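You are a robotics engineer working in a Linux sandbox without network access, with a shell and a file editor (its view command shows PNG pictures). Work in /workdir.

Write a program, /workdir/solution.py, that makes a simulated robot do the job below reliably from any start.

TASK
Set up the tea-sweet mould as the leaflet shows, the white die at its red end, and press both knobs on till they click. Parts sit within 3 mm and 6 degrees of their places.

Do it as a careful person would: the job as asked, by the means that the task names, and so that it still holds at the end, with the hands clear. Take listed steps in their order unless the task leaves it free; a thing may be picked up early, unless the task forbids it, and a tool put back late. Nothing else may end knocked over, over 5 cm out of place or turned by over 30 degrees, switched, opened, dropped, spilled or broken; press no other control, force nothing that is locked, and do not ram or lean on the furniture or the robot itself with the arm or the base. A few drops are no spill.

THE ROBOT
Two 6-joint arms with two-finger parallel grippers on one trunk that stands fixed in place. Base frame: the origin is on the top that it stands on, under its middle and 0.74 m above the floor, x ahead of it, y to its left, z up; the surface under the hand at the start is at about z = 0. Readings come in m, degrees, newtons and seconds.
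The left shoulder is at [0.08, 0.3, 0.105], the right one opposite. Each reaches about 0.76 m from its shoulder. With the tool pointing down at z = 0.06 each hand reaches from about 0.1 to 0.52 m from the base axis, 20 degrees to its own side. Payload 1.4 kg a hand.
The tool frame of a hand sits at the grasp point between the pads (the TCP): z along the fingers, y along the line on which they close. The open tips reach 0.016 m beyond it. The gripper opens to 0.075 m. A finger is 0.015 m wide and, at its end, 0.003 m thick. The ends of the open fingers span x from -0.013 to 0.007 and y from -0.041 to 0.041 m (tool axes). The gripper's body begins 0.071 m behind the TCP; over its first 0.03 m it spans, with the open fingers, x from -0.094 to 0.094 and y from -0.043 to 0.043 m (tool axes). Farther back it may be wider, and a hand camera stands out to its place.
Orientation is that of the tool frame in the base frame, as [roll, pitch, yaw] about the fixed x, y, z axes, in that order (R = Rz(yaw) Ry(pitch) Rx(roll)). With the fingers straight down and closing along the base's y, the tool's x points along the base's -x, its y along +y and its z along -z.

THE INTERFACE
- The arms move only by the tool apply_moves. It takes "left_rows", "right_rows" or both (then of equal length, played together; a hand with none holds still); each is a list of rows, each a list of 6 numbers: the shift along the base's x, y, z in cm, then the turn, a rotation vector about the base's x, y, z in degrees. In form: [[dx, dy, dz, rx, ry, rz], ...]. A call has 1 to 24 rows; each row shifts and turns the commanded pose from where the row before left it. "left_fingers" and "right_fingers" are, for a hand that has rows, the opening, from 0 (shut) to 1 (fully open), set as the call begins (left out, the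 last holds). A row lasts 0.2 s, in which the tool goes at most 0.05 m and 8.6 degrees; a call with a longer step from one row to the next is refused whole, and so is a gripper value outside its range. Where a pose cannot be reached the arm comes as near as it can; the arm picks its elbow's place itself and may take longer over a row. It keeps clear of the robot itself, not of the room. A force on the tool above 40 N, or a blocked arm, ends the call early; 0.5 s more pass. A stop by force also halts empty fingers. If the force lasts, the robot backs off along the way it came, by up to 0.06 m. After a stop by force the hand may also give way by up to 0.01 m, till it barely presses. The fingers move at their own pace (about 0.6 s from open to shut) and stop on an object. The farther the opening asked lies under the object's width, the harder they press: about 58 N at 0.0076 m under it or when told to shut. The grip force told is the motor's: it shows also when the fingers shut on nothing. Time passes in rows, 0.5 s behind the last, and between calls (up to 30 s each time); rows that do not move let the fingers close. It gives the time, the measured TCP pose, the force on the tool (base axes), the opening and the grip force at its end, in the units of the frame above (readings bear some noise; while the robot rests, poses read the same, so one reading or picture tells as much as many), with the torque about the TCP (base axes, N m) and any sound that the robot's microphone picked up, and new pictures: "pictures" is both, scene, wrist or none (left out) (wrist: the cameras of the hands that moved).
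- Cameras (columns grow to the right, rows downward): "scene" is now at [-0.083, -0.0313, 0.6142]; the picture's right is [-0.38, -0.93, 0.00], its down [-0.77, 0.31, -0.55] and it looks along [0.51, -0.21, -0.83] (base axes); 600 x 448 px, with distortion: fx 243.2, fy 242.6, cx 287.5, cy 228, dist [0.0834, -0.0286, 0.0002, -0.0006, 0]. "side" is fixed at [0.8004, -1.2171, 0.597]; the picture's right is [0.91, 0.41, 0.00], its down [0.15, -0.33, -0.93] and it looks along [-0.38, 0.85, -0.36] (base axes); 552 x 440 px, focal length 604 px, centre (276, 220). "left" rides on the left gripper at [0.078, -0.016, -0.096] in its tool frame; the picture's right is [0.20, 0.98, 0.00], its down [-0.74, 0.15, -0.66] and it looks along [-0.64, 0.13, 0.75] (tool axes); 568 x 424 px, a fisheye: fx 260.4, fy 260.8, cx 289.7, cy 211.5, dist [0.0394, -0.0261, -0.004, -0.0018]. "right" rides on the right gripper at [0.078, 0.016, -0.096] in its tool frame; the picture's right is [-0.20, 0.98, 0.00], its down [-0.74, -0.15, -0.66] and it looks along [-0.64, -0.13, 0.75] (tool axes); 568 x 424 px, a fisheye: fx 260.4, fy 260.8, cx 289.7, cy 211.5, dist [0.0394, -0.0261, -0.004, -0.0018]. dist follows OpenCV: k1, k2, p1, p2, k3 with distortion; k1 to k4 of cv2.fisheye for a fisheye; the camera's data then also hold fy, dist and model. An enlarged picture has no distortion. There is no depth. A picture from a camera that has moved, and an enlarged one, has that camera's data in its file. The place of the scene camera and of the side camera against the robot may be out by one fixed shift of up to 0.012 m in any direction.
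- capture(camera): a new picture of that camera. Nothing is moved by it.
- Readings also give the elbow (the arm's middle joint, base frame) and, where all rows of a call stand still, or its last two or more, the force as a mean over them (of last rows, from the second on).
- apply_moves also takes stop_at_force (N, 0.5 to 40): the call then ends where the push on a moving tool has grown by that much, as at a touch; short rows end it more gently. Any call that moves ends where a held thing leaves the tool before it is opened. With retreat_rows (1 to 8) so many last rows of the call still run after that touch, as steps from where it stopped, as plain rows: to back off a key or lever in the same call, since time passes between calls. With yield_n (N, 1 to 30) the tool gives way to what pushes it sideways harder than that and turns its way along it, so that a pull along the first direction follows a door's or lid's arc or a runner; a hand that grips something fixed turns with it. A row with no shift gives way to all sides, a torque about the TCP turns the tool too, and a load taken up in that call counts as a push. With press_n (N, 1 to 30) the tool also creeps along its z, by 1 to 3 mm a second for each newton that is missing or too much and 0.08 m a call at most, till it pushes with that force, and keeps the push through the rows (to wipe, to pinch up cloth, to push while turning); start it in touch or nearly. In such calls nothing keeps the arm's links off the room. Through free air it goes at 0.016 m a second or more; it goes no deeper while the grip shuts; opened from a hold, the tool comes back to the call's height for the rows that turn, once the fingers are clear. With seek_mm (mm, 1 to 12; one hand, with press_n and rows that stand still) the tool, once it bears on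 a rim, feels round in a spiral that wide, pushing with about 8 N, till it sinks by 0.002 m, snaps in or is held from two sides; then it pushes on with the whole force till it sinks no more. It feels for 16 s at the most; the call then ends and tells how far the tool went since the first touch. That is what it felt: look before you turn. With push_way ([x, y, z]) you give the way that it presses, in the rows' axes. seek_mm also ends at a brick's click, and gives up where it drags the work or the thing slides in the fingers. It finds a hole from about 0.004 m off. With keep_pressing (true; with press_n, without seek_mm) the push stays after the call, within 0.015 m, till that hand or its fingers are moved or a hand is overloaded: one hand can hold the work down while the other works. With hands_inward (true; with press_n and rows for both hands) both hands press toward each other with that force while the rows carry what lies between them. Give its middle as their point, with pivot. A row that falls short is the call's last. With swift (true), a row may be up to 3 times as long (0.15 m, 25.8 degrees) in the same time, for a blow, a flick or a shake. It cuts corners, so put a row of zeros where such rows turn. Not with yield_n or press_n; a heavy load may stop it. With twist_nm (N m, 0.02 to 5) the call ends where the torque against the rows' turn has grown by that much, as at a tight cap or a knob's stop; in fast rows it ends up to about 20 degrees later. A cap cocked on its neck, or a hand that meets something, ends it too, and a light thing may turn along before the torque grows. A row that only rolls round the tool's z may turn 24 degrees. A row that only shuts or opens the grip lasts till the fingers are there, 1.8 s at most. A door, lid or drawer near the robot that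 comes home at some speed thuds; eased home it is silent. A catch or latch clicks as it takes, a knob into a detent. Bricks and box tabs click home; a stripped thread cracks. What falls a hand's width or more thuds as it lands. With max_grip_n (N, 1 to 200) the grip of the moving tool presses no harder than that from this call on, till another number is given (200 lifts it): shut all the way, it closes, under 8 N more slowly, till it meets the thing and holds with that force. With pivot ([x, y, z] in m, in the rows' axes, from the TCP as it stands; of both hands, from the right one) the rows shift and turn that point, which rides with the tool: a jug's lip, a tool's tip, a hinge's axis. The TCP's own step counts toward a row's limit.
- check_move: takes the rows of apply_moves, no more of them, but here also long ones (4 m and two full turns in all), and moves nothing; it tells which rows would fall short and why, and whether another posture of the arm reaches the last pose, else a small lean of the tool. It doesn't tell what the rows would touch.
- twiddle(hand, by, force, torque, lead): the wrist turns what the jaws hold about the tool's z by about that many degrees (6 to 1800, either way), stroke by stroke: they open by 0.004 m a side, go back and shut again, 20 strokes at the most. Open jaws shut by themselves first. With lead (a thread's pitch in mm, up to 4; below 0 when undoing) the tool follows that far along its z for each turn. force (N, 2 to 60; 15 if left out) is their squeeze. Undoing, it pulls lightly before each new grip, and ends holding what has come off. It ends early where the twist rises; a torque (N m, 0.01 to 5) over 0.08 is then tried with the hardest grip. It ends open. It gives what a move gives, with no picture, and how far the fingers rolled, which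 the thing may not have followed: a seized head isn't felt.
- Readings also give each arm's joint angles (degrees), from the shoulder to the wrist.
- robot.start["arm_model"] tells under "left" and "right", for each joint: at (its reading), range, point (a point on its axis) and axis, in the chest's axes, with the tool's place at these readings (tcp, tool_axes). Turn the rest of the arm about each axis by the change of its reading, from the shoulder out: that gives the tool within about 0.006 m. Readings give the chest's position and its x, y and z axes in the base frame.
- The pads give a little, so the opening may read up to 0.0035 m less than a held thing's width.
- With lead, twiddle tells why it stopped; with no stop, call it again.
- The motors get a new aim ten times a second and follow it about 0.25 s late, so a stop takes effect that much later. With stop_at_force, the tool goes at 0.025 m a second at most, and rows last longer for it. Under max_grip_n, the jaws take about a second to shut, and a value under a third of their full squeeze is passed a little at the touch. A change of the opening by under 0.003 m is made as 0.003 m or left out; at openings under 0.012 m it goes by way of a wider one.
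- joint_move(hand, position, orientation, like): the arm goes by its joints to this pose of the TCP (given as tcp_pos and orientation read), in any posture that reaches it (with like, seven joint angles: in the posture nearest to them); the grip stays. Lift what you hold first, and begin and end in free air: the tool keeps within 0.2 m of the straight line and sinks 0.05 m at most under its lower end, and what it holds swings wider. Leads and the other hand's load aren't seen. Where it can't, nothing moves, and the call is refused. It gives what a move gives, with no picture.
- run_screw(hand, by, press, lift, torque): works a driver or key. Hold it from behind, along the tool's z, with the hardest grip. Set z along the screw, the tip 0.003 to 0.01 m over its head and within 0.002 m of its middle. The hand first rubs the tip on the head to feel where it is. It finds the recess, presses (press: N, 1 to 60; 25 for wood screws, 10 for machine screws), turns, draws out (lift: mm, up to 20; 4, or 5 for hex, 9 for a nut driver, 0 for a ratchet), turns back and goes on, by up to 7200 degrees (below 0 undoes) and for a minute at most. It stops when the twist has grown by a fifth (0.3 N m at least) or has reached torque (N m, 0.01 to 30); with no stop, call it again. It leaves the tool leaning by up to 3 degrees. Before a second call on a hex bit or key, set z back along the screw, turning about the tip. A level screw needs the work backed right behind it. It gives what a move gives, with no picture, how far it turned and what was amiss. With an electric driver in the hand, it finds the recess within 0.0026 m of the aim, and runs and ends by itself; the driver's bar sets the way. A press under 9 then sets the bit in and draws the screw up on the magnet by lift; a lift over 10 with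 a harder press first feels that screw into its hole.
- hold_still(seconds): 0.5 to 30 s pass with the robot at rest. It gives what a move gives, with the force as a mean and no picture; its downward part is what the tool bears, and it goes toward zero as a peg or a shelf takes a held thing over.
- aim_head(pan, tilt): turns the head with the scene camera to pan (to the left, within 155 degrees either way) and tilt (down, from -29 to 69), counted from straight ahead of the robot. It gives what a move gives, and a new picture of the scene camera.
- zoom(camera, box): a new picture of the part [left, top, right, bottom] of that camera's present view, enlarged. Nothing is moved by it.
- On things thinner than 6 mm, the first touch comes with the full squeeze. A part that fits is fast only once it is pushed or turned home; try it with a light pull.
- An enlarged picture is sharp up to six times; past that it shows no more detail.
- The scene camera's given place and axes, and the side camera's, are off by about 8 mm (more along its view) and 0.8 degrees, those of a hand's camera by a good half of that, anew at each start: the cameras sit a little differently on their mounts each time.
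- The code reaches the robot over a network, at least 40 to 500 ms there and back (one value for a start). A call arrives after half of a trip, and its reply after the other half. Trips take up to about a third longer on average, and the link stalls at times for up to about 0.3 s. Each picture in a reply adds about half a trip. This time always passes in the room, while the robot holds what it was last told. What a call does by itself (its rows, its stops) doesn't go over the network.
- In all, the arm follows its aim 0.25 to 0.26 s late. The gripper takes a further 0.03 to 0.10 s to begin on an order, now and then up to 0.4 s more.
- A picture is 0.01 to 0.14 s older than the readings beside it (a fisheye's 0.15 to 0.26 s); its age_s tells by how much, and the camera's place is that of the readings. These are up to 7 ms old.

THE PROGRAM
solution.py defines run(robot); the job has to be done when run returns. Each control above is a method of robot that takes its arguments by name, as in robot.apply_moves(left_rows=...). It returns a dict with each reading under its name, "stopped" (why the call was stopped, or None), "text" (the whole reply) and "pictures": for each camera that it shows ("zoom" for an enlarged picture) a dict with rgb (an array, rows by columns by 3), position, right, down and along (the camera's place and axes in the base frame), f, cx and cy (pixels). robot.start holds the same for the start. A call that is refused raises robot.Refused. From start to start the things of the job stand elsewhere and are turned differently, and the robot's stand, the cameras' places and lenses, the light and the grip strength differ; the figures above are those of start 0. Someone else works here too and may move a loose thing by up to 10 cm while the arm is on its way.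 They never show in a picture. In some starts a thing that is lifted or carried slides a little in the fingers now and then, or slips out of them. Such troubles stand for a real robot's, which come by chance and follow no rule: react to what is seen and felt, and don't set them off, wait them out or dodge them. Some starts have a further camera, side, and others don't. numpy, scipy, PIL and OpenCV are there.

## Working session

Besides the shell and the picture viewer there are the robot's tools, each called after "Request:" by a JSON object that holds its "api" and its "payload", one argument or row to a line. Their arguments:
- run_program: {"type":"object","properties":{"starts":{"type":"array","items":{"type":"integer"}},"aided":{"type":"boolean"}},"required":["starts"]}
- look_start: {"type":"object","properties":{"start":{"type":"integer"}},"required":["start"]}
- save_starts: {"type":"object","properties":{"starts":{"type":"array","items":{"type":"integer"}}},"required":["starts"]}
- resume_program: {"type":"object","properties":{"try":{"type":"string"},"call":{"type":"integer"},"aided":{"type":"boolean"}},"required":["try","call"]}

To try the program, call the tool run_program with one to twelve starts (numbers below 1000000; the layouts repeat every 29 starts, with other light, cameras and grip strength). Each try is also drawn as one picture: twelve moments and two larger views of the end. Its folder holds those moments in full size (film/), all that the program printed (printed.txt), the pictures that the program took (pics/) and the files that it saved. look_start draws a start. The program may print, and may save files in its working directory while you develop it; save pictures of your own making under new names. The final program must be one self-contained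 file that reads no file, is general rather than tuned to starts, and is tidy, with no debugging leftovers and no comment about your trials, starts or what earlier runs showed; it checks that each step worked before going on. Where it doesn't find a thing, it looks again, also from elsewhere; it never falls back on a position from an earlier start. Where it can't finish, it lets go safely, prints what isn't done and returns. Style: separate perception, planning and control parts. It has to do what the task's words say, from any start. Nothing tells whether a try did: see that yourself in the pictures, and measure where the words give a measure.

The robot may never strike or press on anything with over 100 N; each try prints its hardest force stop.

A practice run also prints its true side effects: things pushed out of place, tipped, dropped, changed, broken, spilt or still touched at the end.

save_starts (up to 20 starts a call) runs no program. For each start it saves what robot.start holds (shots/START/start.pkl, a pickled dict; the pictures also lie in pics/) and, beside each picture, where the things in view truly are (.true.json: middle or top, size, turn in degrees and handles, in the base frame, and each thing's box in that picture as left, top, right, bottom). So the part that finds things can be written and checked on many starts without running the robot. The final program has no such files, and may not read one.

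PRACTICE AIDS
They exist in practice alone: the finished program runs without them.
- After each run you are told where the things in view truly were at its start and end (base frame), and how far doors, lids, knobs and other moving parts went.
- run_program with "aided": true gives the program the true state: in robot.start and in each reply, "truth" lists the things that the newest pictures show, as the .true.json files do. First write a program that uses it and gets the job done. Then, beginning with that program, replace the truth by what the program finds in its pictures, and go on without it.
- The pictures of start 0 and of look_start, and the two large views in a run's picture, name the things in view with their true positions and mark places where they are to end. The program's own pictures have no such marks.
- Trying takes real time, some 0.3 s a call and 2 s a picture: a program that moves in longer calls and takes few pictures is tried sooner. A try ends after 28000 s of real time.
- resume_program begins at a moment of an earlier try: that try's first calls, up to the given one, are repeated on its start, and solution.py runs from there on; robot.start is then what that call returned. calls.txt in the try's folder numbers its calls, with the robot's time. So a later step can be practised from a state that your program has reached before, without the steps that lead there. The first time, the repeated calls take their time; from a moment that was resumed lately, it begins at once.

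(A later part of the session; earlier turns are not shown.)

```bash
cd /workdir; cat src/e_eyes.py
```

```text
@dataclass
class Sighting:
    """A fitted shape as a camera saw it, for the calibration."""
    q: np.ndarray
    T: np.ndarray
    weights: np.ndarray

    @classmethod
    def of(cls, q, view, fit, shift_noise, turn_noise):
        axes = np.kron(np.eye(2), fit.T[:3, :3])
        spread = np.linalg.inv(axes.T @ fit.information @ axes + np.eye(6)) + np.diag(spreads(shift_noise, turn_noise) ** 2)
        return cls(q, inv(view.T) @ fit.T, np.linalg.cholesky(np.linalg.inv(spread)).T)

    def miss(self, T):
        return self.weights @ untwist(inv(self.T) @ T)


def spreads(mm, degrees):
    return np.r_[np.ones(3) * mm * MM, np.ones(3) * degrees * DEG]


MOUNT_SPREAD = spreads((3, 3, 5), 0.45)
SCENE_SPREAD = spreads((9, 9, 12), 0.8)
STAND_SPREAD = spreads((9, 5, 4), (0.5, 1.0, 0.4))
JOINT_SPREAD = np.radians((0.6, 0.5, 0.6, 3, 1.5, 3.5))
ON_TABLE = spreads((20, 20, 0.4), (0.4, 0.4, 12))       # how freely a resting part is fitted
ON_MOULD = spreads((20, 20, 5), (0.7, 0.7, 12))
FAR_REACHES = (10, 7, 5, 3, 2, 1.2, 0.8, 0.8)


def calibrate(model, moulds, fingers, guess, guess_spread):
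    """Sets the model's errors so that they explain the sightings. Gives the mould's pose."""
    foot = pose(p=model.kinematics.foot)

    def adopt(x):
        model.offsets, model.mount_error = x[:6] * JOINT_SPREAD, twist(x[6:12] * MOUNT_SPREAD)
        model.stand = foot @ twist(x[12:18] * STAND_SPREAD) @ inv(foot)
        along, across, yaw = x[18:] * guess_spread
        return guess @ flat_pose(along, across, 0, yaw)

    def misses(x):
        mould = adopt(x)
        tool = inv(model.given_mount @ model.mount_error)
        return np.concatenate([x] + [seen.miss(inv(model.camera(seen.q)) @ mould) for seen in moulds]
                              + [seen.miss(tool) for seen in fingers])

    start = least_squares(misses, np.zeros(21), xtol=1e-4).x
    return adopt(least_squares(misses, start, loss="soft_l1", f_scale=2, xtol=1e-4).x)


@dataclass
class Find:
    score: float
    T: np.ndarray


def groundings(kind, view, T):
    """The pose moved along the line of sight until the part stands on the table and in a tray, the likelier first."""
    beside = apply(T, kind.probes(apply(inv(T), view.eye))[1])
    pixels = view.project(beside)
    weights = np.exp(-beside[:, 2] / (10 * MM)) * view.shows(pixels)
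    on_table = view.lookup(view.share("table"), pixels) @ weights > 0.35 * weights.sum()
    floors = [0.0] if kind is BOARD else [0.0, TRAY_FLOOR] if on_table else [TRAY_FLOOR, 0.0]
    ray = (T[:3, 3] - view.eye) / (T[2, 3] - view.eye[2])
    return [pose(T[:3, :3], view.eye + ray * (floor + kind.depth(T) - view.eye[2])) for floor in floors]


def rated(kind, views, T, spread):
    fit = (fit_plank if kind is BOARD else fit_pose)(kind, views, T, spread)
    colour = max(colour_match(kind, view, fit.T)[0] for view in views)
    return Find(np.sqrt(colour * fit.matched / max(fit.shown, 50)), fit.T)


def distinct(finds, kind):
    """The best of each group of finds that lie in one place, best first."""
    kept = []
    for find in sorted(finds, key=lambda find: -find.score):
        if all(kind.solid.distance(apply(inv(other.T) @ find.T, kind.skin * 0.6)).min() > 0 for other in kept):
            kept.append(find)
    return kept


def best_fit(shape, views, starts, spread, prior, axes=None, reaches=FAR_REACHES):
    return max((fit_pose(shape, views, start, spread, prior, axes, reaches) for start in starts), key=lambda fit: fit.quality)


def fit_plank(plank, views, guess, spread, axes=None, starts=None):
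    """Fits the mould or the board. Their holes repeat, so a poor fit is tried again one hole further."""
    fit = best_fit(plank, views, starts or [guess], spread, guess, axes)
    if fit.good(100, 0.93):
        return fit
    return best_fit(plank, views, [fit.T @ flat_pose(x * MM, 0) for x in (0, -42, -21, 21, 42)], spread, guess, axes)


def fit_leaflet(view, starts):
    """The leaflet's pose, if one of these starts leads to it."""
    fits = [fit_pose(LEAFLET, [view], T, spreads((40, 40, 15), (1, 1, 8)), reaches=(30, 30, 25, 20, 14, 10, 7, 5)) for T in starts]
    dbg("leaflet", [], [], [round(fit.quality, 2) for fit in fits]) #DBG
    best = max(fits, key=lambda fit: fit.quality, default=None)
    if best is None or best.quality < 0.52:
        return None
    T = levelled(best.T)
    starts = [T @ flat_pose(0, y * MM, 0, yaw * DEG) for y in (-8, 0, 8) for yaw in (-2, 0, 2)]
    return levelled(best_fit(LEAFLET, [view], starts, spreads((20, 20, 0.3), (0.05, 0.05, 5)), T, reaches=(7, 5, 4, 4)).T)


class Eyes:
    """Takes the pictures and keeps the world up to date."""

    GOOD, SURE = 0.6, 0.85      # scores of finds
    CLOSE = 0.25                # from this near, a part's size tells how far off it is

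    def __init__(self, robot, world):
        self.robot, self.world = robot, world
        self.tints = {}
        self.scene_error = np.eye(4)
        self.table = None       # its outline
        self.bare = None        # places on it with nothing around them
        self.spots = None       # those that are well in sight, to set things down
        self.decoys = []        # kinds and poses that did not stand up to a closer look
        self.ready = False      # whether the head's camera is registered

    # ----- pictures -----

    def picture(self, camera, T=None, bodies=()):
        picture = self.robot.capture(camera=camera)["pictures"][camera]
        view = View(picture, camera_pose(picture) @ self.scene_error if T is None else T)
        view.hide(bodies)
        self.tints[camera] = view.balance(self.tints.get(camera))
        return view

    def enlarged(self, camera, view, points):
        pixels = view.project(points)
        middle, half = (pixels.max(0) + pixels.min(0)) / 2, np.maximum(np.ptp(pixels, axis=0) / 2, 45)
        middle = np.clip(middle, 45, view.size - 45)
        box = np.r_[np.maximum(middle - half, 0), np.minimum(middle + half, view.size)]
        zoom = View(self.robot.zoom(camera=camera, box=[int(side) for side in box])["pictures"]["zoom"], view.T)
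        zoom.table = view.table
        return zoom

    @staticmethod
    def hand_bodies(arm, sides=(-1, 1)):
        return [apply(arm.tool, body) for body in Hand(arm.opening).bodies(sides)]

    def hand_view(self, arm):
        return self.picture(arm.hand, arm.model.camera(arm.q), self.hand_bodies(arm))

    def hand_views(self, arm, points):
        """The hand camera's picture, and the part of it around these points enlarged."""
        view = self.hand_view(arm)
        return [view, self.enlarged(arm.hand, view, points)]

    def in_front(self, view, T, but=()):
        """The bodies of the known things that may hide something at T."""
        bodies = [body for part in self.world.parts if part not in but for body in part.bodies()
                  if part.kind is not BOARD and gap(part.T, view.T) < gap(T, view.T)]
        return bodies + [apply(self.world.leaflet, LEAFLET.solid.vertices)]

    def refine(self, kind, views, T):
        """Fits a part that rests near T, and rates the result."""
        if self.world.floor_at(T[:3, 3]):
            return rated(kind, views, T, ON_MOULD)
        likely, *others = groundings(kind, views[0], T)
        find = rated(kind, views, likely, ON_TABLE)
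        if others and find.score < self.SURE and gap(T, views[0].T) < self.CLOSE:
            other = rated(kind, views, others[0], ON_TABLE)
            find = other if other.score > find.score + 0.07 else find
        return find

    # ----- the head's camera -----

    def find_table(self, view):
        """Outlines the table, a rectangle around the bare patches that come near the robot, and notes where it is bare."""
        grid = np.stack(np.meshgrid(np.arange(-0.1, 1.0, 0.005), np.arange(-0.9, 0.9, 0.005), 0.0), -1)[:, :, 0]
        pixels = view.project(grid)
        bare = ((view.lookup(view.share("table"), pixels) > 0.4) & view.shows(pixels)).astype(np.uint8)
        patches = cv2.morphologyEx(bare, cv2.MORPH_OPEN, np.ones((7, 7)))
        labels = cv2.connectedComponents(patches)[1]
        near = cv2.findNonZero(np.isin(labels, labels[(np.linalg.norm(grid, axis=2) < 0.35) & (patches > 0)]).astype(np.uint8))
        top = cv2.fillConvexPoly(np.zeros_like(bare), cv2.boxPoints(cv2.minAreaRect(near)).round().astype(np.int32), 1)
        self.table = ConvexHull(grid[patches & top > 0][:, :2]).equations
        room = cv2.distanceTransform(cv2.morphologyEx(bare & top, cv2.MORPH_CLOSE, np.ones((2, 2))), cv2.DIST_L2, 3)
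        self.bare = grid[room > 8]
        self.spots = self.bare[(self.bare[:, 0] > 0.09) & (abs(self.bare[:, 1] + 0.13) < 0.49)]

    def on_table(self, points):
        return (points[:, :2] @ self.table[:, :2].T + self.table[:, 2]).max(1) < -8 * MM

    def find_leaflet(self, view):
        return fit_leaflet(view, [T for _, T in search(LEAFLET, view, self.on_table, 0.0)[:5]])

    def hiding_places(self):
        """Places all over the table, those first around which the head's camera sees the least bare table."""
        grid = np.array(list(itertools.product(np.arange(0.1, 0.9, 0.12), np.arange(-0.76, 0.8, 0.12), [0.0])))
        grid = grid[self.on_table(grid)]
        return sorted(grid, key=lambda place: (np.linalg.norm(self.bare - place, axis=1) < 0.08).sum())

    def find_fixtures(self):
        """Finds the mould and the leaflet in the head's picture."""
        view = self.picture("scene")
        self.find_table(view)
        moulds, self.world.leaflet = search(MOULD, view, self.on_table, 0.0), self.find_leaflet(view)
        if not moulds or self.world.leaflet is None:
            return False
        T = moulds[0][1]
        band = np.array([(x, y, MOULD_TOP) for x in range(150, 220, 4) for y in (-20, 0, 20)]) * MM
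        reds = [view.lookup(view.share("red"), view.project(apply(T, band * (end, 1, 1)))).sum() for end in (-1, 1)]
        T = T @ flat_pose(0, 0, 0, np.pi * np.argmax(reds))
        mould = fit_plank(MOULD, [view], T, spreads((30, 30, 8), (1, 1, 5)))
        self.world.move_mould(mould.T)
        dbg("fixtures", [view], [(MOULD, mould.T), (LEAFLET, self.world.leaflet)], mould.matched, mould.shown, reds) #DBG
        return max(reds) > 2 and mould.good(100, 0.4)

    def register_scene(self):
        """Corrects the head camera's place, so that it sees the mould where the hand's camera did."""
        view = self.picture("scene")
        mould = self.world.mould
        zoom = self.enlarged("scene", view, apply(mould, MOULD.solid.vertices * 1.25))
        starts = turned_guesses(MOULD, view, mould, 3) + [mould]
        fit = fit_plank(MOULD, [zoom], mould, SCENE_SPREAD, view.T, starts)
        dbg("register", [zoom], [(MOULD, fit.T)], fit.matched, fit.shown, untwist(inv(view.T) @ mould @ inv(fit.T) @ view.T) * S6) #DBG
        if fit.good(150, 0.7):
            self.scene_error = self.scene_error @ inv(view.T) @ mould @ inv(fit.T) @ view.T
        self.ready = True

    def find_mould_again(self, wide):
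        """Follows the mould if it has been moved."""
        old, assembly = self.world.mould, self.world.assembly()
        zoom = self.enlarged("scene", wide, apply(old, MOULD.solid.vertices * 1.5))
        fit = fit_plank(assembly, [zoom], old, ON_TABLE)
        if not fit.good(150, 0.75):
            hits = [T @ flat_pose(0, 0, 0, np.pi * (T[:3, 0] @ old[:3, 0] < 0))
                    for kind in (MOULD, BOARD) for _, T in search(kind, wide, self.on_table, 0.0)[:2]]
            fit = fit_plank(assembly, [zoom], old, ON_TABLE * (3, 3, 1, 1, 1, 1), starts=[fit.T, *map(levelled, hits)])
        dbg("mould again", [zoom], [(assembly, fit.T)], fit.matched, fit.shown, untwist(inv(old) @ fit.T) * S6) #DBG
        if fit.good(150, 0.6) and np.linalg.norm(untwist(inv(old) @ fit.T) / spreads(5, 1.5)) > 1:
            self.world.move_mould(fit.T)

    def find_obstacles_again(self, wide):
        leaflet = fit_leaflet(wide, [self.world.leaflet])
        leaflet = self.find_leaflet(wide) if leaflet is None else leaflet
        if leaflet is not None:
            self.world.leaflet = leaflet
        starts = [flat_pose(x * MM, y * MM) for x in (-14, 0, 14) for y in (-14, 0, 14)]
        mast = best_fit(MAST, [wide], starts, spreads((15, 15, 1), 0.5), np.eye(4), reaches=FAR_REACHES[:4])
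        dbg("mast", [], [], mast.matched, mast.shown, mast.quality, mast.T[:3, 3] * 1000) #DBG
        if mast.good(35, 0.6):
            self.world.mast = levelled(mast.T)

    def survey(self):
        """Looks over the table from the head for the loose parts whose places are unknown."""
        wide = self.picture("scene")
        self.find_table(wide)
        self.find_mould_again(wide)
        self.find_obstacles_again(wide)
        corners = np.array(list(itertools.product((-0.2, 0.2), (-0.2, 0.2), (0.0, 0.04))))
        tiles = [self.enlarged("scene", wide, corners + (x, y, 0)) for x in (0.26, 0.6) for y in (-0.45, -0.12, 0.2)]
        self.find_missing(lambda kind: [wide] if kind is BOARD else tiles)
        dbg("survey", tiles, [(p.kind, p.T) for p in self.world.parts if p.T is not None] + [(LEAFLET, self.world.leaflet)]) #DBG

    def find_missing(self, views_for, bodies=()):
        for kind in (BOARD, STICK, KNOB, *DIES):
            missing = [part for part in self.world.loose(kind) if part.T is None]
            if missing:
                finds = self.finds(kind, views_for(kind), self.on_table, bodies)
                dbg("finds " + kind.name, [], [], [(round(f.score, 2), *(f.T[:3, 3] * 1000).round().tolist(), round(f.T[2, 2])) for f in finds[:3]]) #DBG
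                for part, find in zip(missing, finds):
                    if find.score > self.GOOD:
                        part.T = kind.at_rest(find.T)

    def finds(self, kind, views, allowed, bodies=(), but=()):
        """Parts of this kind in these pictures, other than the known ones."""
        known = [body for part in self.world.parts if part not in but and part.kind.colour == kind.colour
                 for body in part.bodies()]
        finds = []
        for view in views:
            view.hide([*bodies, *known, apply(self.world.leaflet, LEAFLET.solid.vertices)])
            for floor in self.world.floors():
                hits = search(kind, view, lambda points: allowed(points) & (self.world.floor_at(points) == floor),
                              floor or TRAY_FLOOR / 2, kind.rests)
                for _, T in hits[:6]:
                    find = self.refine(kind, [view], T)
                    find.score -= lying(find.T) * (0.07 if gap(T, view.T) < self.CLOSE else 0.15)
                    find.score -= 0.12 * sum(decoy is kind and gap(place, find.T) < 0.03 for decoy, place in self.decoys)
                    finds.append(find)
        return distinct([find for find in finds if self.on_table(find.T[None, :3, 3])[0]], kind)

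    def doubt(self, part, T):
        """Forgets a part's place, and trusts finds there less from now on."""
        self.decoys.append((part.kind, T))
        part.T = None

    # ----- the hands' cameras -----

    def sight_mould(self, arm, moulds, fingers):
        """Adds what this hand's camera now shows of the mould and of the fingers to the calibration's lists."""
        view, assembly = self.hand_view(arm), self.world.assembly()
        guess, spread = self.world.mould, spreads((20, 20, 15), 5)
        fit = fit_plank(assembly, [view], guess, spread, view.T)
        if not fit.good(100, 0.85):
            fit = fit_plank(assembly, [view], guess, spread, view.T, turned_guesses(MOULD, view, guess, 11, 6))
        dbg("calibration", [view], [(assembly, fit.T)], fit.matched, fit.shown, untwist(inv(guess) @ fit.T) * S6) #DBG
        if fit.good(100, 0.78):
            moulds.append(Sighting.of(arm.q, view, fit, 1.0, 0.2))
        view.hide([])
        fit = fit_pose(Hand(arm.opening), [view], arm.tool, MOUNT_SPREAD, axes=view.T)
        if fit.good(60, 0.7):
            fingers.append(Sighting.of(arm.q, view, fit, 0.4, 0.3))

    def look_around(self, arm):
        """Looks from the hand for the loose parts whose places are unknown."""
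        view = self.hand_view(arm)
        self.find_missing(lambda kind: [view], self.hand_bodies(arm))
        dbg("around", [view], [(p.kind, p.T) for p in self.world.loose() if p.T is not None]) #DBG

    def look_at(self, arm, part):
        """Measures a loose part, and its neighbours, from the hand. Tells whether it is there."""
        view, hand, kind = self.hand_view(arm), self.hand_bodies(arm), part.kind
        place = part.T[:3, 3]
        if kind.round and self.in_sight(view, hand, part) < 0.45:      # its neighbours hide it, so the last look stands
            return True
        for other in self.world.loose():
            if other is part or other.T is not None and np.linalg.norm(other.T[:3, 3] - place) < 0.16:
                self.track(view, hand, other, other is part)
        if part.T is None:
            dbg("lost " + kind.name, [view], []) #DBG
            return False
        views = [view, self.enlarged(arm.hand, view, apply(part.T, kind.solid.vertices * 1.3))]
        for each in views:
            each.hide(hand + self.in_front(view, part.T, [part]))
        find = self.refine(kind, views, part.T)
        starts = kind.attitudes(part.T) if find.score < self.SURE else []
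        if kind is STICK:       # the upper and the lower edge of its end look alike
            starts += [find.T @ flat_pose(x * MM, 0) for x in (-11, 11)]
        find = max([find] + [self.refine(kind, views, T) for T in starts], key=lambda find: find.score - 0.03 * lying(find.T))
        part.T = kind.at_rest(self.right_way_round(kind, views[1], find.T) if kind.round else find.T)
        if find.score > self.SURE:
            self.decoys = [(decoy, T) for decoy, T in self.decoys if gap(T, find.T) > 0.03]
        elif find.score < 0.4:
            self.doubt(part, part.T)
        dbg("look " + kind.name, views, [(kind, find.T)], find.score, find.T[:3, 3] * 1000, (find.T[:3, 3] - place) * 1000, round(find.T[2, 2], 2)) #DBG
        return part.T is not None

    def in_sight(self, view, hand, part):
        """Hides in the view what is in front of the part, and gives the share of the part that is left."""
        view.hide(hand + self.in_front(view, part.T, [part]))
        return view.shows(view.project(apply(part.T, part.kind.skin))).mean()

    @staticmethod
    def right_way_round(kind, view, T):
        """The pose of a die or knob, by the end in view: a die has its flower on top, a knob its hole below."""
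        ends = [T, T @ pose(rot(Y * np.pi))]
        near, far = ends if apply(inv(T), view.eye)[2] > 0 else ends[::-1]
        detail = relief(view, near @ pose(p=UP * kind.solid.half[1]))
        dbg("end " + kind.name, [], [], detail and float(detail * 100), near is T, round(T[2, 2])) #DBG
        if detail is None:
            return T
        return near if (detail < 0.018 if kind is KNOB else detail > 0.009) else far

    def track(self, view, hand, part, needed):
        """Follows a loose part in this view, also if it has been moved."""
        def near(points):
            return np.linalg.norm(points[:, :2] - last[:2, 3], axis=1) < 0.15

        if self.in_sight(view, hand, part) < 0.9 and not needed:
            return
        last, find = part.T, self.refine(part.kind, [view], part.T)
        if find.score < 0.7:
            finds = self.finds(part.kind, [view], near, hand, [part])
            dbg("track " + part.kind.name, [], [], find.score, [(round(f.score, 2), round(gap(f.T, last) * 1000)) for f in finds[:2]]) #DBG
            find = max([find] + finds, key=lambda find: find.score - 0.5 * gap(find.T, last))
        if find.score > self.GOOD - 0.1 * needed:
            part.T = part.kind.at_rest(find.T)
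        elif needed:
            self.doubt(part, last)

    def fit_load(self, arm, views):
        """Measures how the held part sits in the fingers."""
        kind, hold = arm.load.part.kind, arm.load.hold
        camera_side = arm.model.given_mount[1, 3]
        bodies = self.hand_bodies(arm, [np.sign(camera_side)] if abs(camera_side) > kind.width / 2 else [])
        for other, T in self.world.assembly().pieces if kind is not BOARD else ():
            body = apply(self.world.mould @ T, other.solid.vertices)
            if other.round and np.linalg.norm(body.mean(0) - views[0].eye) < gap(arm.held, views[0].T) - 10 * MM:
                bodies.append(body)
        for view in views:
            view.hide(bodies)
        fit = fit_pose(kind, views, arm.held, spreads((3, 0.6, 3), (0.6, 2, 0.6)), axes=arm.tool, reaches=FAR_REACHES[2:])
        if not fit.good(60, 0.8):
            slides = itertools.product((-6 * MM, 0, 6 * MM), (0, 6 * MM, 12 * MM), (-12 * DEG, 0, 12 * DEG))
            starts = [arm.tool @ pose(rot(Y * turn), (x, 0, z)) @ inv(hold) for x, z, turn in slides]
            slid = best_fit(kind, views, starts, spreads((10, 0.6, 10), (1, 15, 1)), arm.held, arm.tool, FAR_REACHES[1:])
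            dbg("slid?", [], [], (fit.matched, fit.shown), (slid.matched, slid.shown), fit.quality, slid.quality, untwist(inv(arm.tool) @ slid.T @ hold) * S6) #DBG
            fit = slid if slid.quality > fit.quality + 0.12 else fit
        return fit

    def fit_mould(self, arm, views, guess, spread, bodies):
        """Measures the mould as this hand's camera sees it; `bodies` hide some of it."""
        assembly, axes = self.world.assembly(), pose(p=arm.tool[:3, 3])
        for view in views:
            view.hide(self.hand_bodies(arm) + bodies)
        fit = fit_pose(assembly, views, guess, spread, axes=axes, reaches=FAR_REACHES[2:])
        if not fit.good(0, 0.75):
            moved = fit_plank(assembly, views, guess, spreads((15, 15, 4), (1, 1, 4)), axes)
            dbg("mould moved?", [], [], (fit.matched, fit.shown), (moved.matched, moved.shown), untwist(inv(guess) @ moved.T) * S6) #DBG
            fit = moved if moved.matched > 80 and moved.quality > fit.quality + 0.08 else fit
        return fit

    def inspect(self, arm, mould, spread):
        """Measures the held part and the mould in the same pictures. Gives the mould's fit."""
        kind = arm.load.part.kind
        around = np.array(list(itertools.product((-0.03, 0.03), (-0.03, 0.03), (-0.035, 0.02))))
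        views = self.hand_views(arm, arm.held[:3, 3] + around)
        load = self.fit_load(arm, views)
        base = self.fit_mould(arm, views, mould, spread, [apply(load.T, kind.solid.vertices)])
        dbg("inspect " + kind.name, views, [(self.world.assembly(), base.T), (kind, load.T)], (load.matched, load.shown), untwist(inv(arm.tool) @ load.T @ arm.load.hold) * S6, (base.matched, base.shown), untwist(inv(mould) @ base.T) * S6, unhide=True) #DBG
        if not load.good(40, 0.4):
            raise Mishap(f"the {kind.name} cannot be made out in the fingers")
        arm.load.hold = inv(load.T) @ arm.tool
        return base

    def check(self, arm, kind, seat, mould):
        """Measures a part that should lie at `seat` in the mould's frame. Gives its pose there, or None."""
        views = self.hand_views(arm, apply(mould @ seat, kind.solid.vertices * 1.6))
        base = self.fit_mould(arm, views, mould, spreads(3, 1), [apply(mould @ seat, kind.solid.vertices)])
        for view in views:
            view.hide(self.hand_bodies(arm))
        shape = Group([(kind, np.eye(4))], [(other, inv(seat) @ T) for other, T in self.world.assembly().pieces if T is not seat])
        T = base.T @ seat
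        fit = fit_pose(shape, views, T, spreads(1.5, 1), reaches=FAR_REACHES[3:])
        if not fit.good(25, 0.6):
            starts = [T @ flat_pose(x * MM, 0, z * MM) for x in (-5, 0, 5) for z in (0, 5, 10)]
            other = best_fit(shape, views, starts, spreads(6, 6), T, reaches=FAR_REACHES[1:])
            dbg("misplaced?", [], [], (fit.matched, fit.shown), (other.matched, other.shown), untwist(inv(T) @ other.T) * S6) #DBG
            fit = other if other.quality > fit.quality + 0.2 else fit
        dbg("check " + kind.name, views, [(self.world.assembly(), base.T), (shape, fit.T)], (fit.matched, fit.shown), (base.matched, base.shown), untwist(inv(T) @ fit.T) * S6, colour_match(kind, views[1], fit.T), unhide=True) #DBG
        if base.good(100, 0.7):
            self.world.move_mould(base.T)
        if fit.good(25, 0.45):
            return inv(base.T) @ fit.T
        return seat if colour_match(kind, views[1], T)[0] > 0.3 else None

    def slide_of(self, arm, stick, middle):
        """Measures how far a seated stick lies along its groove from `middle`."""
        found = self.check(arm, STICK, stick.seat, self.world.mould)
        if found is None:
            raise Mishap("a stick cannot be made out under the board")
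        near_end = np.sign(apply(inv(stick.T), arm.tool[:3, 3])[0])
        slid = (inv(middle) @ found)[0, 3] - near_end * 0.6 * MM        # its one end in view looks so much too long
        dbg("slide", [], [], slid * 1000) #DBG
        self.world.settle(stick, middle @ flat_pose(slid, 0))
        return slid
```

```bash
cd /workdir; cat src/h_job.py
```

```text
class Job:
    """Does the leaflet's steps one by one, and checks each before it goes on."""

    HOVER = 0.065
    PRESSES = (18, 26, 33)      # N
    STROKE = 3.5                # N
    PECKS = np.array([(0, 0), (-2.5, 0), (2.5, 0), (0, 2.5), (0, -2.5), (0, 0), (-5, 0), (5, 0), (-3, 3), (-3, -3)]) * MM
    HEAD_AIMS = ((-15, 58), (-30, 52), (0, 52))

    def __init__(self, robot):
        self.robot = robot
        self.steps = leaflet_steps()
        self.world = World(self.steps)
        self.arms = [Arm(robot, "right"), Arm(robot, "left")]
        self.eyes = Eyes(robot, self.world)
        self.planner = Planner(self.world, self.arms)
        self.active = None      # the arm that is out over the table

    # ----- getting about -----

    def travel(self, arm, q):
        if self.active not in (None, arm):
            self.park()
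        self.active = arm
        arm.bias *= 0.7
        arm.follow(self.planner.route(arm, q))

    def park(self):
        if self.active:
            self.travel(self.active, self.planner.parking(self.active))
            self.active = None

    # ----- getting to know the table -----

    def prepare(self):
        if self.world.mould is None:
            for arm in self.arms:
                arm.swing(self.planner.parking(arm))
        self.park()
        for pan, tilt in self.HEAD_AIMS:
            self.robot.aim_head(pan=pan, tilt=tilt)
            if self.eyes.find_fixtures():
                break
        else:
            raise Mishap("the mould and its leaflet are not in sight")
        right, left = self.arms
        self.calibrate(right, (0.012, 0.012, DEG))
        self.park()
        self.eyes.register_scene()
        self.eyes.survey()
        self.calibrate(left, (0.0005, 0.0005, 0.1 * DEG))

    def calibrate(self, arm, mould_spread):
        guess, moulds, fingers = self.world.mould, [], []
        for q in self.planner.viewpoints(arm):
            self.travel(arm, q)
            self.eyes.sight_mould(arm, moulds, fingers)
            if moulds:
                self.world.move_mould(calibrate(arm.model, moulds, fingers, guess, mould_spread))
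            if len(moulds) == 6:
                break
        dbg("calibrated", [], [], len(moulds), len(fingers), np.degrees(arm.model.offsets), untwist(arm.model.mount_error) * S6, self.world.mould[:2, 3] * 1000, yaw_of(self.world.mould) / DEG) #DBG
        if len(moulds) < 3:
            raise Mishap(f"the {arm.hand} hand's camera does not find the mould")

    def find(self, step):
        """A loose part for this step. If none is known, the hands' cameras search the table."""
        def known():
            return [part for part in self.world.loose(step.kind) if part.T is not None]

        if not known():
            for arm, q in self.planner.lookouts(self.eyes.hiding_places()):
                self.travel(arm, q)
                self.eyes.look_around(arm)
                if known():
                    break
            else:
                self.eyes.decoys.clear()
                raise Mishap(f"no {step.kind.name} is to be found")
        return min(known(), key=lambda part: gap(part.T, self.world.mould @ step.seat))

    # ----- taking a part -----

    def look_at(self, arm, part):
        if not self.eyes.look_at(arm, part):
            raise Mishap(f"the {part.kind.name} is not where it was")

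    def draw_near(self, stick, stroke):
        """Draws a stick that no hand can grip nearer under a fingertip, and looks where it is then."""
        arm, seen = stroke.arm, stick.T
        dbg("draw", [], [], stroke.cost, np.degrees(arm.model.joints(stroke.touch)), stroke.shift * 1000, stick.T[:3, 3] * 1000) #DBG
        with self.planner.trying(stroke.touch):
            self.travel(arm, arm.model.nearest_joints(shifted(stroke.touch, UP * 0.04)))
            arm.grip(MAX_OPENING)
            self.look_at(arm, stick)
            if alike(seen, stick.T, 20 * MM, 12 * DEG):
                touch = shifted(stroke.touch, (stick.T - seen)[:3, 3] * (1, 1, 0))
                arm.settle(shifted(touch, UP * 8 * MM), 3 * MM)
                stick.T = shifted(stick.T, stroke.shift)
                arm.stroke(touch, stroke.tip, stroke.shift, self.STROKE)
                arm.plumb(arm.tool, 0.05, 4 * MM, 2, (0.7, 0.7))
                self.look_at(arm, stick)

    def plan_from_above(self, part, step):
        """Takes a closer look at a part that seems impossible to take, and plans again."""
        for arm, q in self.planner.lookouts([part.T[:3, 3] * (1, 1, 0)]):
            self.travel(arm, q)
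            self.look_at(arm, part)
        for _ in range(4):
            plan = self.planner.transfer(part, step, self.eyes.spots)
            if plan:
                return plan
            stroke = cheapest(self.planner.strokes(part, self.eyes.bare)) if part.kind is STICK else None
            if stroke is None:
                break
            self.draw_near(part, stroke)
        self.eyes.doubt(part, part.T)
        raise Mishap(f"no hand can take the {part.kind.name}")

    def approach(self, part, step):
        """Brings an open hand just over the part. Gives the plan for it, and the hand's height over its grip."""
        plan = None
        for _ in range(7):
            last, plan = plan, self.planner.transfer(part, step, self.eyes.spots, plan)
            if plan is None:
                plan = self.plan_from_above(part, step)
            arm, seen = plan.arm, part.T
            dbg("plan " + part.kind.name, [], [], arm.hand, round(plan.cost, 2), np.degrees(arm.model.joints(plan.pick)), "tilt", np.degrees(np.arcsin(plan.grip.hold[0, 2])), np.degrees(np.arcsin(plan.grip.hold[2, 1].clip(-1, 1))), plan.grip.hold[:3, 3] * 1000, plan.grip.rest is not None and round(plan.grip.rest[2, 2]), None if plan.spot is None else plan.spot[:3, 3]) #DBG
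            if not (last and last.arm is arm and alike(last.pick, plan.pick, 20 * MM, 17 * DEG)):
                with self.planner.trying(plan.pick):
                    self.travel(arm, arm.model.nearest_joints(shifted(plan.pick, UP * self.HOVER)))
                if abs(arm.opening - wide_opening(part.kind)) > 3 * MM:
                    arm.grip(wide_opening(part.kind))
                self.look_at(arm, part)
                continue
            height = apply(seen, part.kind.solid.vertices)[:, 2].max() - apply(plan.pick, Hand.TIP)[:, 2].min() + 8 * MM
            with self.planner.trying(plan.pick):
                arm.settle(shifted(plan.pick, UP * height), 2 * MM)
                self.look_at(arm, part)
            if alike(seen, part.T, 6 * MM, 6 * DEG):
                plan.pick = part.T @ inv(seen) @ plan.pick
                return plan, height
        raise Mishap(f"the {part.kind.name} does not stay in one place")

    @staticmethod
    def grasp(plan, kind, height):
        """Lowers the open hand from this height to its grip, and shuts it."""
        arm = plan.arm
        for stage, linger, fade in ((max(height - 22 * MM, 2 * MM), 2, 0.7), (0.0, 8, 0.3)):
            lag = arm.plumb(plan.pick, stage, 2 * MM, linger, (0.8, fade)) - stage
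            for deeper in (3 * MM, 6 * MM):
                if lag > (8.5 if stage else 3) * MM:
                    lag = arm.plumb(plan.pick, stage - deeper, 3 * MM, 8, (1.0, 0.5)) - stage
                    dbg("second descent", [], [], stage * 1000, lag * 1000) #DBG
            if lag > (8.5 if stage else 5) * MM:
                raise Mishap(f"the fingers met something on their way to the {kind.name}")
        arm.grip(0)
        dbg("grip", [], [], arm.opening * 1000, arm.reply[arm.hand + "_gripper_force"], (arm.tool[:3, 3] - plan.pick[:3, 3]) * 1000) #DBG
        if not arm.grips(kind, plan.grip.askew):
            arm.grip(wide_opening(kind))
            raise Mishap(f"the fingers missed the {kind.name}")

    def pick(self, part, step):
        """Takes the part, and gives the plan that it was taken for."""
        plan, height = self.approach(part, step)
        arm, part.T = plan.arm, None
        with self.planner.trying(plan.pick):
            self.grasp(plan, part.kind, height)
        arm.load = Load(part, plan.grip.carried @ pose(p=(inv(plan.pick) @ arm.tool)[:3, 3] * (1, 0, 1)))
        if part.kind is BOARD:      # it may lie under the ends of the sticks
            dbg("way out", [], [], self.planner.way_out(arm) * 1000) #DBG
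            arm.straight(shifted(arm.tool, self.planner.way_out(arm)), 6 * MM)
            arm.plumb(arm.tool, 0.045, 5 * MM, 0, (0.7, 0.7))
        dbg_drop(self, plan, part) #DBG
        return plan

    # ----- setting a part down -----

    def carry(self, arm, goal, entry, offset):
        """Brings the held part to this offset from `goal`, and gives the turn of it that the hand is set for."""
        kind, hold = arm.load.part.kind, arm.load.hold
        T = self.planner.placing(arm, kind, hold, goal, entry, lenient=True)[1]
        if T is None:
            raise Mishap(f"the hand has no room to set the {kind.name} down")
        self.travel(arm, arm.model.nearest_joints(shifted(T, offset)))
        if not arm.grips(kind):
            raise Mishap(f"the {kind.name} has slipped out")
        return inv(goal) @ T @ inv(hold)

    @staticmethod
    def let_go(arm, kind):
        arm.load = None
        arm.relax()
        arm.grip(max(loose_opening(kind), arm.opening + 6 * MM))
        arm.plumb(arm.tool, 0.05, 4 * MM, 0, (0.7, 0.7))

    def set_down(self, arm, spot):
        part = arm.load.part
        T = spot @ self.carry(arm, spot, 0.0, UP * 0.025) @ arm.load.hold
        arm.settle(shifted(T, UP * 10 * MM), 3 * MM, 1)
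        arm.plumb(T, -4 * MM, shake=(0.7, 0.3))
        part.T = part.kind.at_rest(arm.held)
        dbg("set down", [], [], part.T[:3, 3] * 1000, arm.reply[arm.hand + "_contact_force"]) #DBG
        self.let_go(arm, part.kind)

    def hand_over(self, giver):
        """Passes a stick that was taken on its side to the other hand, which sets it down upright."""
        giving, plan = self.planner.meeting(giver)
        taker, part = plan.arm, giver.load.part
        dbg("meeting", [], [], plan.cost, giving[:3, 3], plan.pick[:3, 3], np.degrees(giver.model.joints(giving)), np.degrees(taker.model.joints(plan.pick))) #DBG
        self.travel(giver, giver.model.joints(giving))
        giver.settle(giving, 3 * MM, 1)
        try:
            taker.follow(self.planner.route(taker, taker.model.joints(backed_off(plan.pick))))
            taker.grip(wide_opening(STICK))
            taker.straight(plan.pick, 6 * MM)
            taker.settle(plan.pick, 3 * MM, 1)
            dbg_peek(self, taker, "meet") #DBG
            taker.grip(0)
            dbg_peek(self, taker, "both") #DBG
            if not taker.grips(STICK, 0):
                raise Mishap("the other hand missed the stick")
            self.active, taker.load, giver.load = taker, Load(part, plan.grip.hold), None
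        finally:
            empty = giver if taker.load else taker
            empty.grip(wide_opening(STICK) + 6 * MM)
            empty.straight(backed_off(empty.tool), 6 * MM)
            empty.follow(self.planner.route(empty, self.planner.parking(empty)))
        dbg_peek(self, taker, "passed") #DBG
        self.set_down(taker, self.planner.lay_by(taker, self.eyes.spots))

    # ----- putting a part into the mould -----

    def present(self, arm, step):
        """Carries the held part to the mould and measures both. Gives the mould's pose and the part's seat in it."""
        for _ in range(3):
            mould, hold = self.world.mould, arm.load.hold
            offset = UP * (step.entry + 20 * MM)
            if step.kind is BOARD:      # held straight over the mould, the board would hide it
                offset = offset + UP * 10 * MM - mould[:3, 1] * 0.085
            seat = step.seat @ self.carry(arm, mould @ step.seat, step.entry, offset)
            base = self.eyes.inspect(arm, mould, spreads(6, 1.5))
            if not base.good(60, 0.6):
                raise Mishap("the mould is not where it was")
            self.world.move_mould(base.T)
            if alike(hold, arm.load.hold, 5 * MM, 4 * DEG) and alike(mould, base.T, 12 * MM, 4 * DEG):
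                return base.T, seat
        raise Mishap(f"the {step.kind.name} does not stay put in the fingers")

    def line_up(self, arm, step, mould, seat):
        """Brings the held part to rest just over its seat. Gives the mould's pose as measured from there."""
        solid = step.kind.solid
        foot, height = solid.vertices[solid.vertices[:, 2] < -solid.half[-1] + MM], step.entry + 4 * MM + 0.025 * solid.half[0]
        tolerance = 2 * MM + 0.003 * solid.half[0]
        for _ in range(3):
            arm.settle(shifted(mould @ seat @ arm.load.hold, UP * height), tolerance)
            mould = self.eyes.inspect(arm, mould, spreads(1, 0.25)).T
            miss = np.linalg.norm((apply(inv(mould @ seat) @ arm.held, foot) - foot)[:, :2], axis=1).max()
            dbg("aim", [], [], miss * 1000, untwist(inv(mould @ seat) @ arm.held) * S6) #DBG
            if miss < tolerance:
                break
        return mould

    @staticmethod
    def push_in(arm, step, goal):
        """Lowers the held part into its seat; `goal` is the tool's pose there. Tells whether it got home."""
        for stage, enough in ((step.entry - 9 * MM, max(step.entry - 3.5 * MM, 3 * MM)), (-3 * MM, 3 * MM)):
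            height = arm.plumb(goal, stage, 1.3 * MM, 6, (0.7, 0.8))
            dbg("lowered", [], [], stage * 1000, untwist(inv(goal @ inv(arm.load.hold)) @ arm.held) * S6, arm.reply[arm.hand + "_contact_force"]) #DBG
            if height > enough:     # caught on a rim: the aim follows where the rim's slope has led the part
                goal = shifted(goal, (arm.tool - goal)[:3, 3] * (1, 1, 0))
                height = arm.plumb(goal, stage - 4 * MM, 3 * MM, 10, (1.0, 0.9))
                dbg("followed", [], [], height * 1000, arm.reply[arm.hand + "_contact_force"]) #DBG
            if height > enough:
                return False
        return True

    @staticmethod
    def centre(arm, goal, along):
        """Slides the held stick along its groove, until the tool is at `goal`."""
        aim = goal
        for _ in range(5):
            miss = (arm.tool - goal)[:3, 3] @ along
            dbg("centre", [], [], miss * 1000) #DBG
            if abs(miss) < 0.8 * MM:
                break
            aim = shifted(aim, -0.7 * miss * along)
            arm.plumb(aim, -MM, 3 * MM, 9, (0.8, 0.3))

    def click(self, arm, point):
        """Presses on this point of the knob ever harder until it is heard to snap on."""
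        for force in self.PRESSES:
            if not arm.snapped:
                arm.press(point, force)

    def thumb(self, arm, goal):
        """Presses with the shut fingertips on the top of a knob that stands on its peg at `goal`."""
        tip = apply(arm.tool, (0, 0, Hand.TIP[:, 2].max()))
        top = apply(goal, UP * (KNOB.depth(goal) + 4 * MM))
        T = shifted(arm.tool, top - tip + UP * (tip[2] - apply(arm.tool, Hand.TIP)[:, 2].min()))
        arm.grip(0)
        arm.settle(shifted(T, UP * 8 * MM), 1.5 * MM)
        arm.plumb(T, -4 * MM, shake=(0.7, 0.3))
        self.click(arm, top)
        arm.plumb(arm.tool, 0.05, 4 * MM, 0, (0.7, 0.7))
        arm.grip(loose_opening(KNOB))

    def seat_load(self, arm, step, mould, seat):
        """Brings the held part home, and lets it go. Gives the mould's pose."""
        for count, offset in enumerate(self.PECKS):
            if count % 5 == 0:
                mould = self.line_up(arm, step, mould, seat)
            goal = mould @ seat @ arm.load.hold
            if self.push_in(arm, step, shifted(goal, (mould @ seat)[:3, :2] @ offset)) or arm.snapped:
                break
            arm.plumb(goal, step.entry + 7 * MM, 3 * MM, 2)
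        else:
            raise Mishap(f"the {step.title} does not go into its place")
        if step.kind is STICK:
            self.centre(arm, goal, mould[:3, 1])
        if step.kind is KNOB:
            self.click(arm, arm.held[:3, 3])
        self.let_go(arm, step.kind)
        if step.kind is KNOB and not arm.snapped:
            self.thumb(arm, mould @ seat)
        return mould

    def insert(self, arm, step):
        part, arm.snapped = arm.load.part, False
        mould, seat = self.present(arm, step)
        try:
            mould = self.seat_load(arm, step, mould, seat)
        finally:
            if arm.snapped and step.kind is KNOB:
                self.world.settle(part, seat)
        if part.seat is None:
            self.confirm(arm, step, part, seat, mould)

    def confirm(self, arm, step, part, seat, mould):
        """Looks whether the part that was let go sits in its place."""
        found = self.eyes.check(arm, step.kind, seat, mould)
        if found is None:
            raise Mishap(f"the {step.title} is not in its place")
        slid, _, proud = (inv(seat) @ found)[:3, 3] * (step.kind is STICK, 0, step.kind is KNOB)
        if abs(slid) > 2.2 * MM or proud > 0.5 * MM or not alike(seat, found, 4 * MM, 5 * DEG):
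            part.T = step.kind.at_rest(self.world.mould @ found)
            raise Mishap(f"the {step.title} does not sit well in its place")
        self.world.settle(part, seat @ flat_pose(slid, 0))

    def recentre(self, part):
        """Looks whether a stick under the board has been pushed along its groove, and slides it back by its free end."""
        middle = pose(part.seat[:3, :3], part.seat[:3, 3] * (1, 0, 1))
        for _ in range(4):
            plan = cheapest(self.planner.picking(part, end_grips(), None))
            if plan is None:
                raise Mishap("no hand reaches the end of the stick")
            arm, hold = plan.arm, inv(part.T) @ plan.pick
            with self.planner.trying(plan.pick):
                self.travel(arm, arm.model.nearest_joints(shifted(plan.pick, UP * 0.03)))
                arm.grip(wide_opening(STICK))
            slid = self.eyes.slide_of(arm, part, middle)
            if abs(slid) < 1.8 * MM:
                return
            plan.pick = part.T @ hold
            with self.planner.trying(plan.pick):
                arm.settle(shifted(plan.pick, UP * 0.025), 2 * MM)
                try:
                    self.grasp(plan, STICK, 0.025)
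                    along = part.T[:3, 0]
                    self.centre(arm, shifted(arm.tool, -slid * along), along)
                    self.world.settle(part, middle)
                finally:
                    self.let_go(arm, STICK)
        raise Mishap("a stick does not stay in the middle of its groove")

    # ----- the whole job -----

    def do(self, step):
        for _ in range(7):
            if self.world.fulfils(step):
                return
            plan = self.pick(self.find(step), step)
            if plan.spot is not None:
                self.set_down(plan.arm, plan.spot)
            elif plan.grip.rest is ON_SIDE:
                self.hand_over(plan.arm)
            else:
                self.insert(plan.arm, step)
        raise Mishap(f"no grip brings the {step.title} to its place")

    def clear_hands(self):
        """Sets down what is held, and takes the hand away from the table."""
        arm = self.active
        if arm:
            arm.relax()
            if arm.load and not arm.grips(arm.load.part.kind):
                arm.load = None
            if arm.load and (arm.load.part.seat is not None or arm.plumb(arm.tool, 0.04, 3 * MM, 0) < 0.015):
                self.let_go(arm, arm.load.part.kind)        # it is fast
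            if arm.load:
                self.set_down(arm, self.planner.lay_by(arm, self.eyes.spots))
            self.park()

    def give_up_load(self):
        """Lowers what could not be set down elsewhere straight down, and lets it go."""
        arm = self.active
        if arm and arm.load:
            kind = arm.load.part.kind
            arm.plumb(arm.tool, self.world.floor_at(arm.held[:3, 3]) + kind.depth(arm.held) - arm.held[2, 3], 3 * MM)
            self.let_go(arm, kind)
            self.park()

    def recover(self):
        if self.eyes.ready:
            self.clear_hands()
            self.eyes.survey()

    def persist(self, task, tries=8):
        """Tries a task until it works, with a fresh look at the table after each mishap."""
        for attempt in range(tries):
            try:
                if attempt:
                    self.recover()
                task()
                return True
            except Exception as mishap:
                print("Trouble:", mishap)
                dbg_trace(mishap) #DBG
        return False

    def run(self):
        left = list(self.steps)
        if dbg_resume(self, left) or self.persist(self.prepare): #DBG
        if self.persist(self.prepare): #FINAL
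            while left and self.persist(lambda: self.do(left[0])):
                if left.pop(0).kind is BOARD:
                    for stick in self.world.seated(STICK):
                        self.persist(lambda: self.recentre(stick), 3)
                dbg_checkpoint(self, left) #DBG
                if dbg_enough(left): #DBG
                    break #DBG
        self.persist(self.clear_hands, 4)
        self.persist(self.give_up_load, 2)
        dbg_final(self.robot) #DBG
        print("Not done: " + ", ".join(step.title for step in left) if left else "The mould is set up.")


def run(robot):
    robot = dbg_wrap(robot) #DBG
    Job(robot).run()
```

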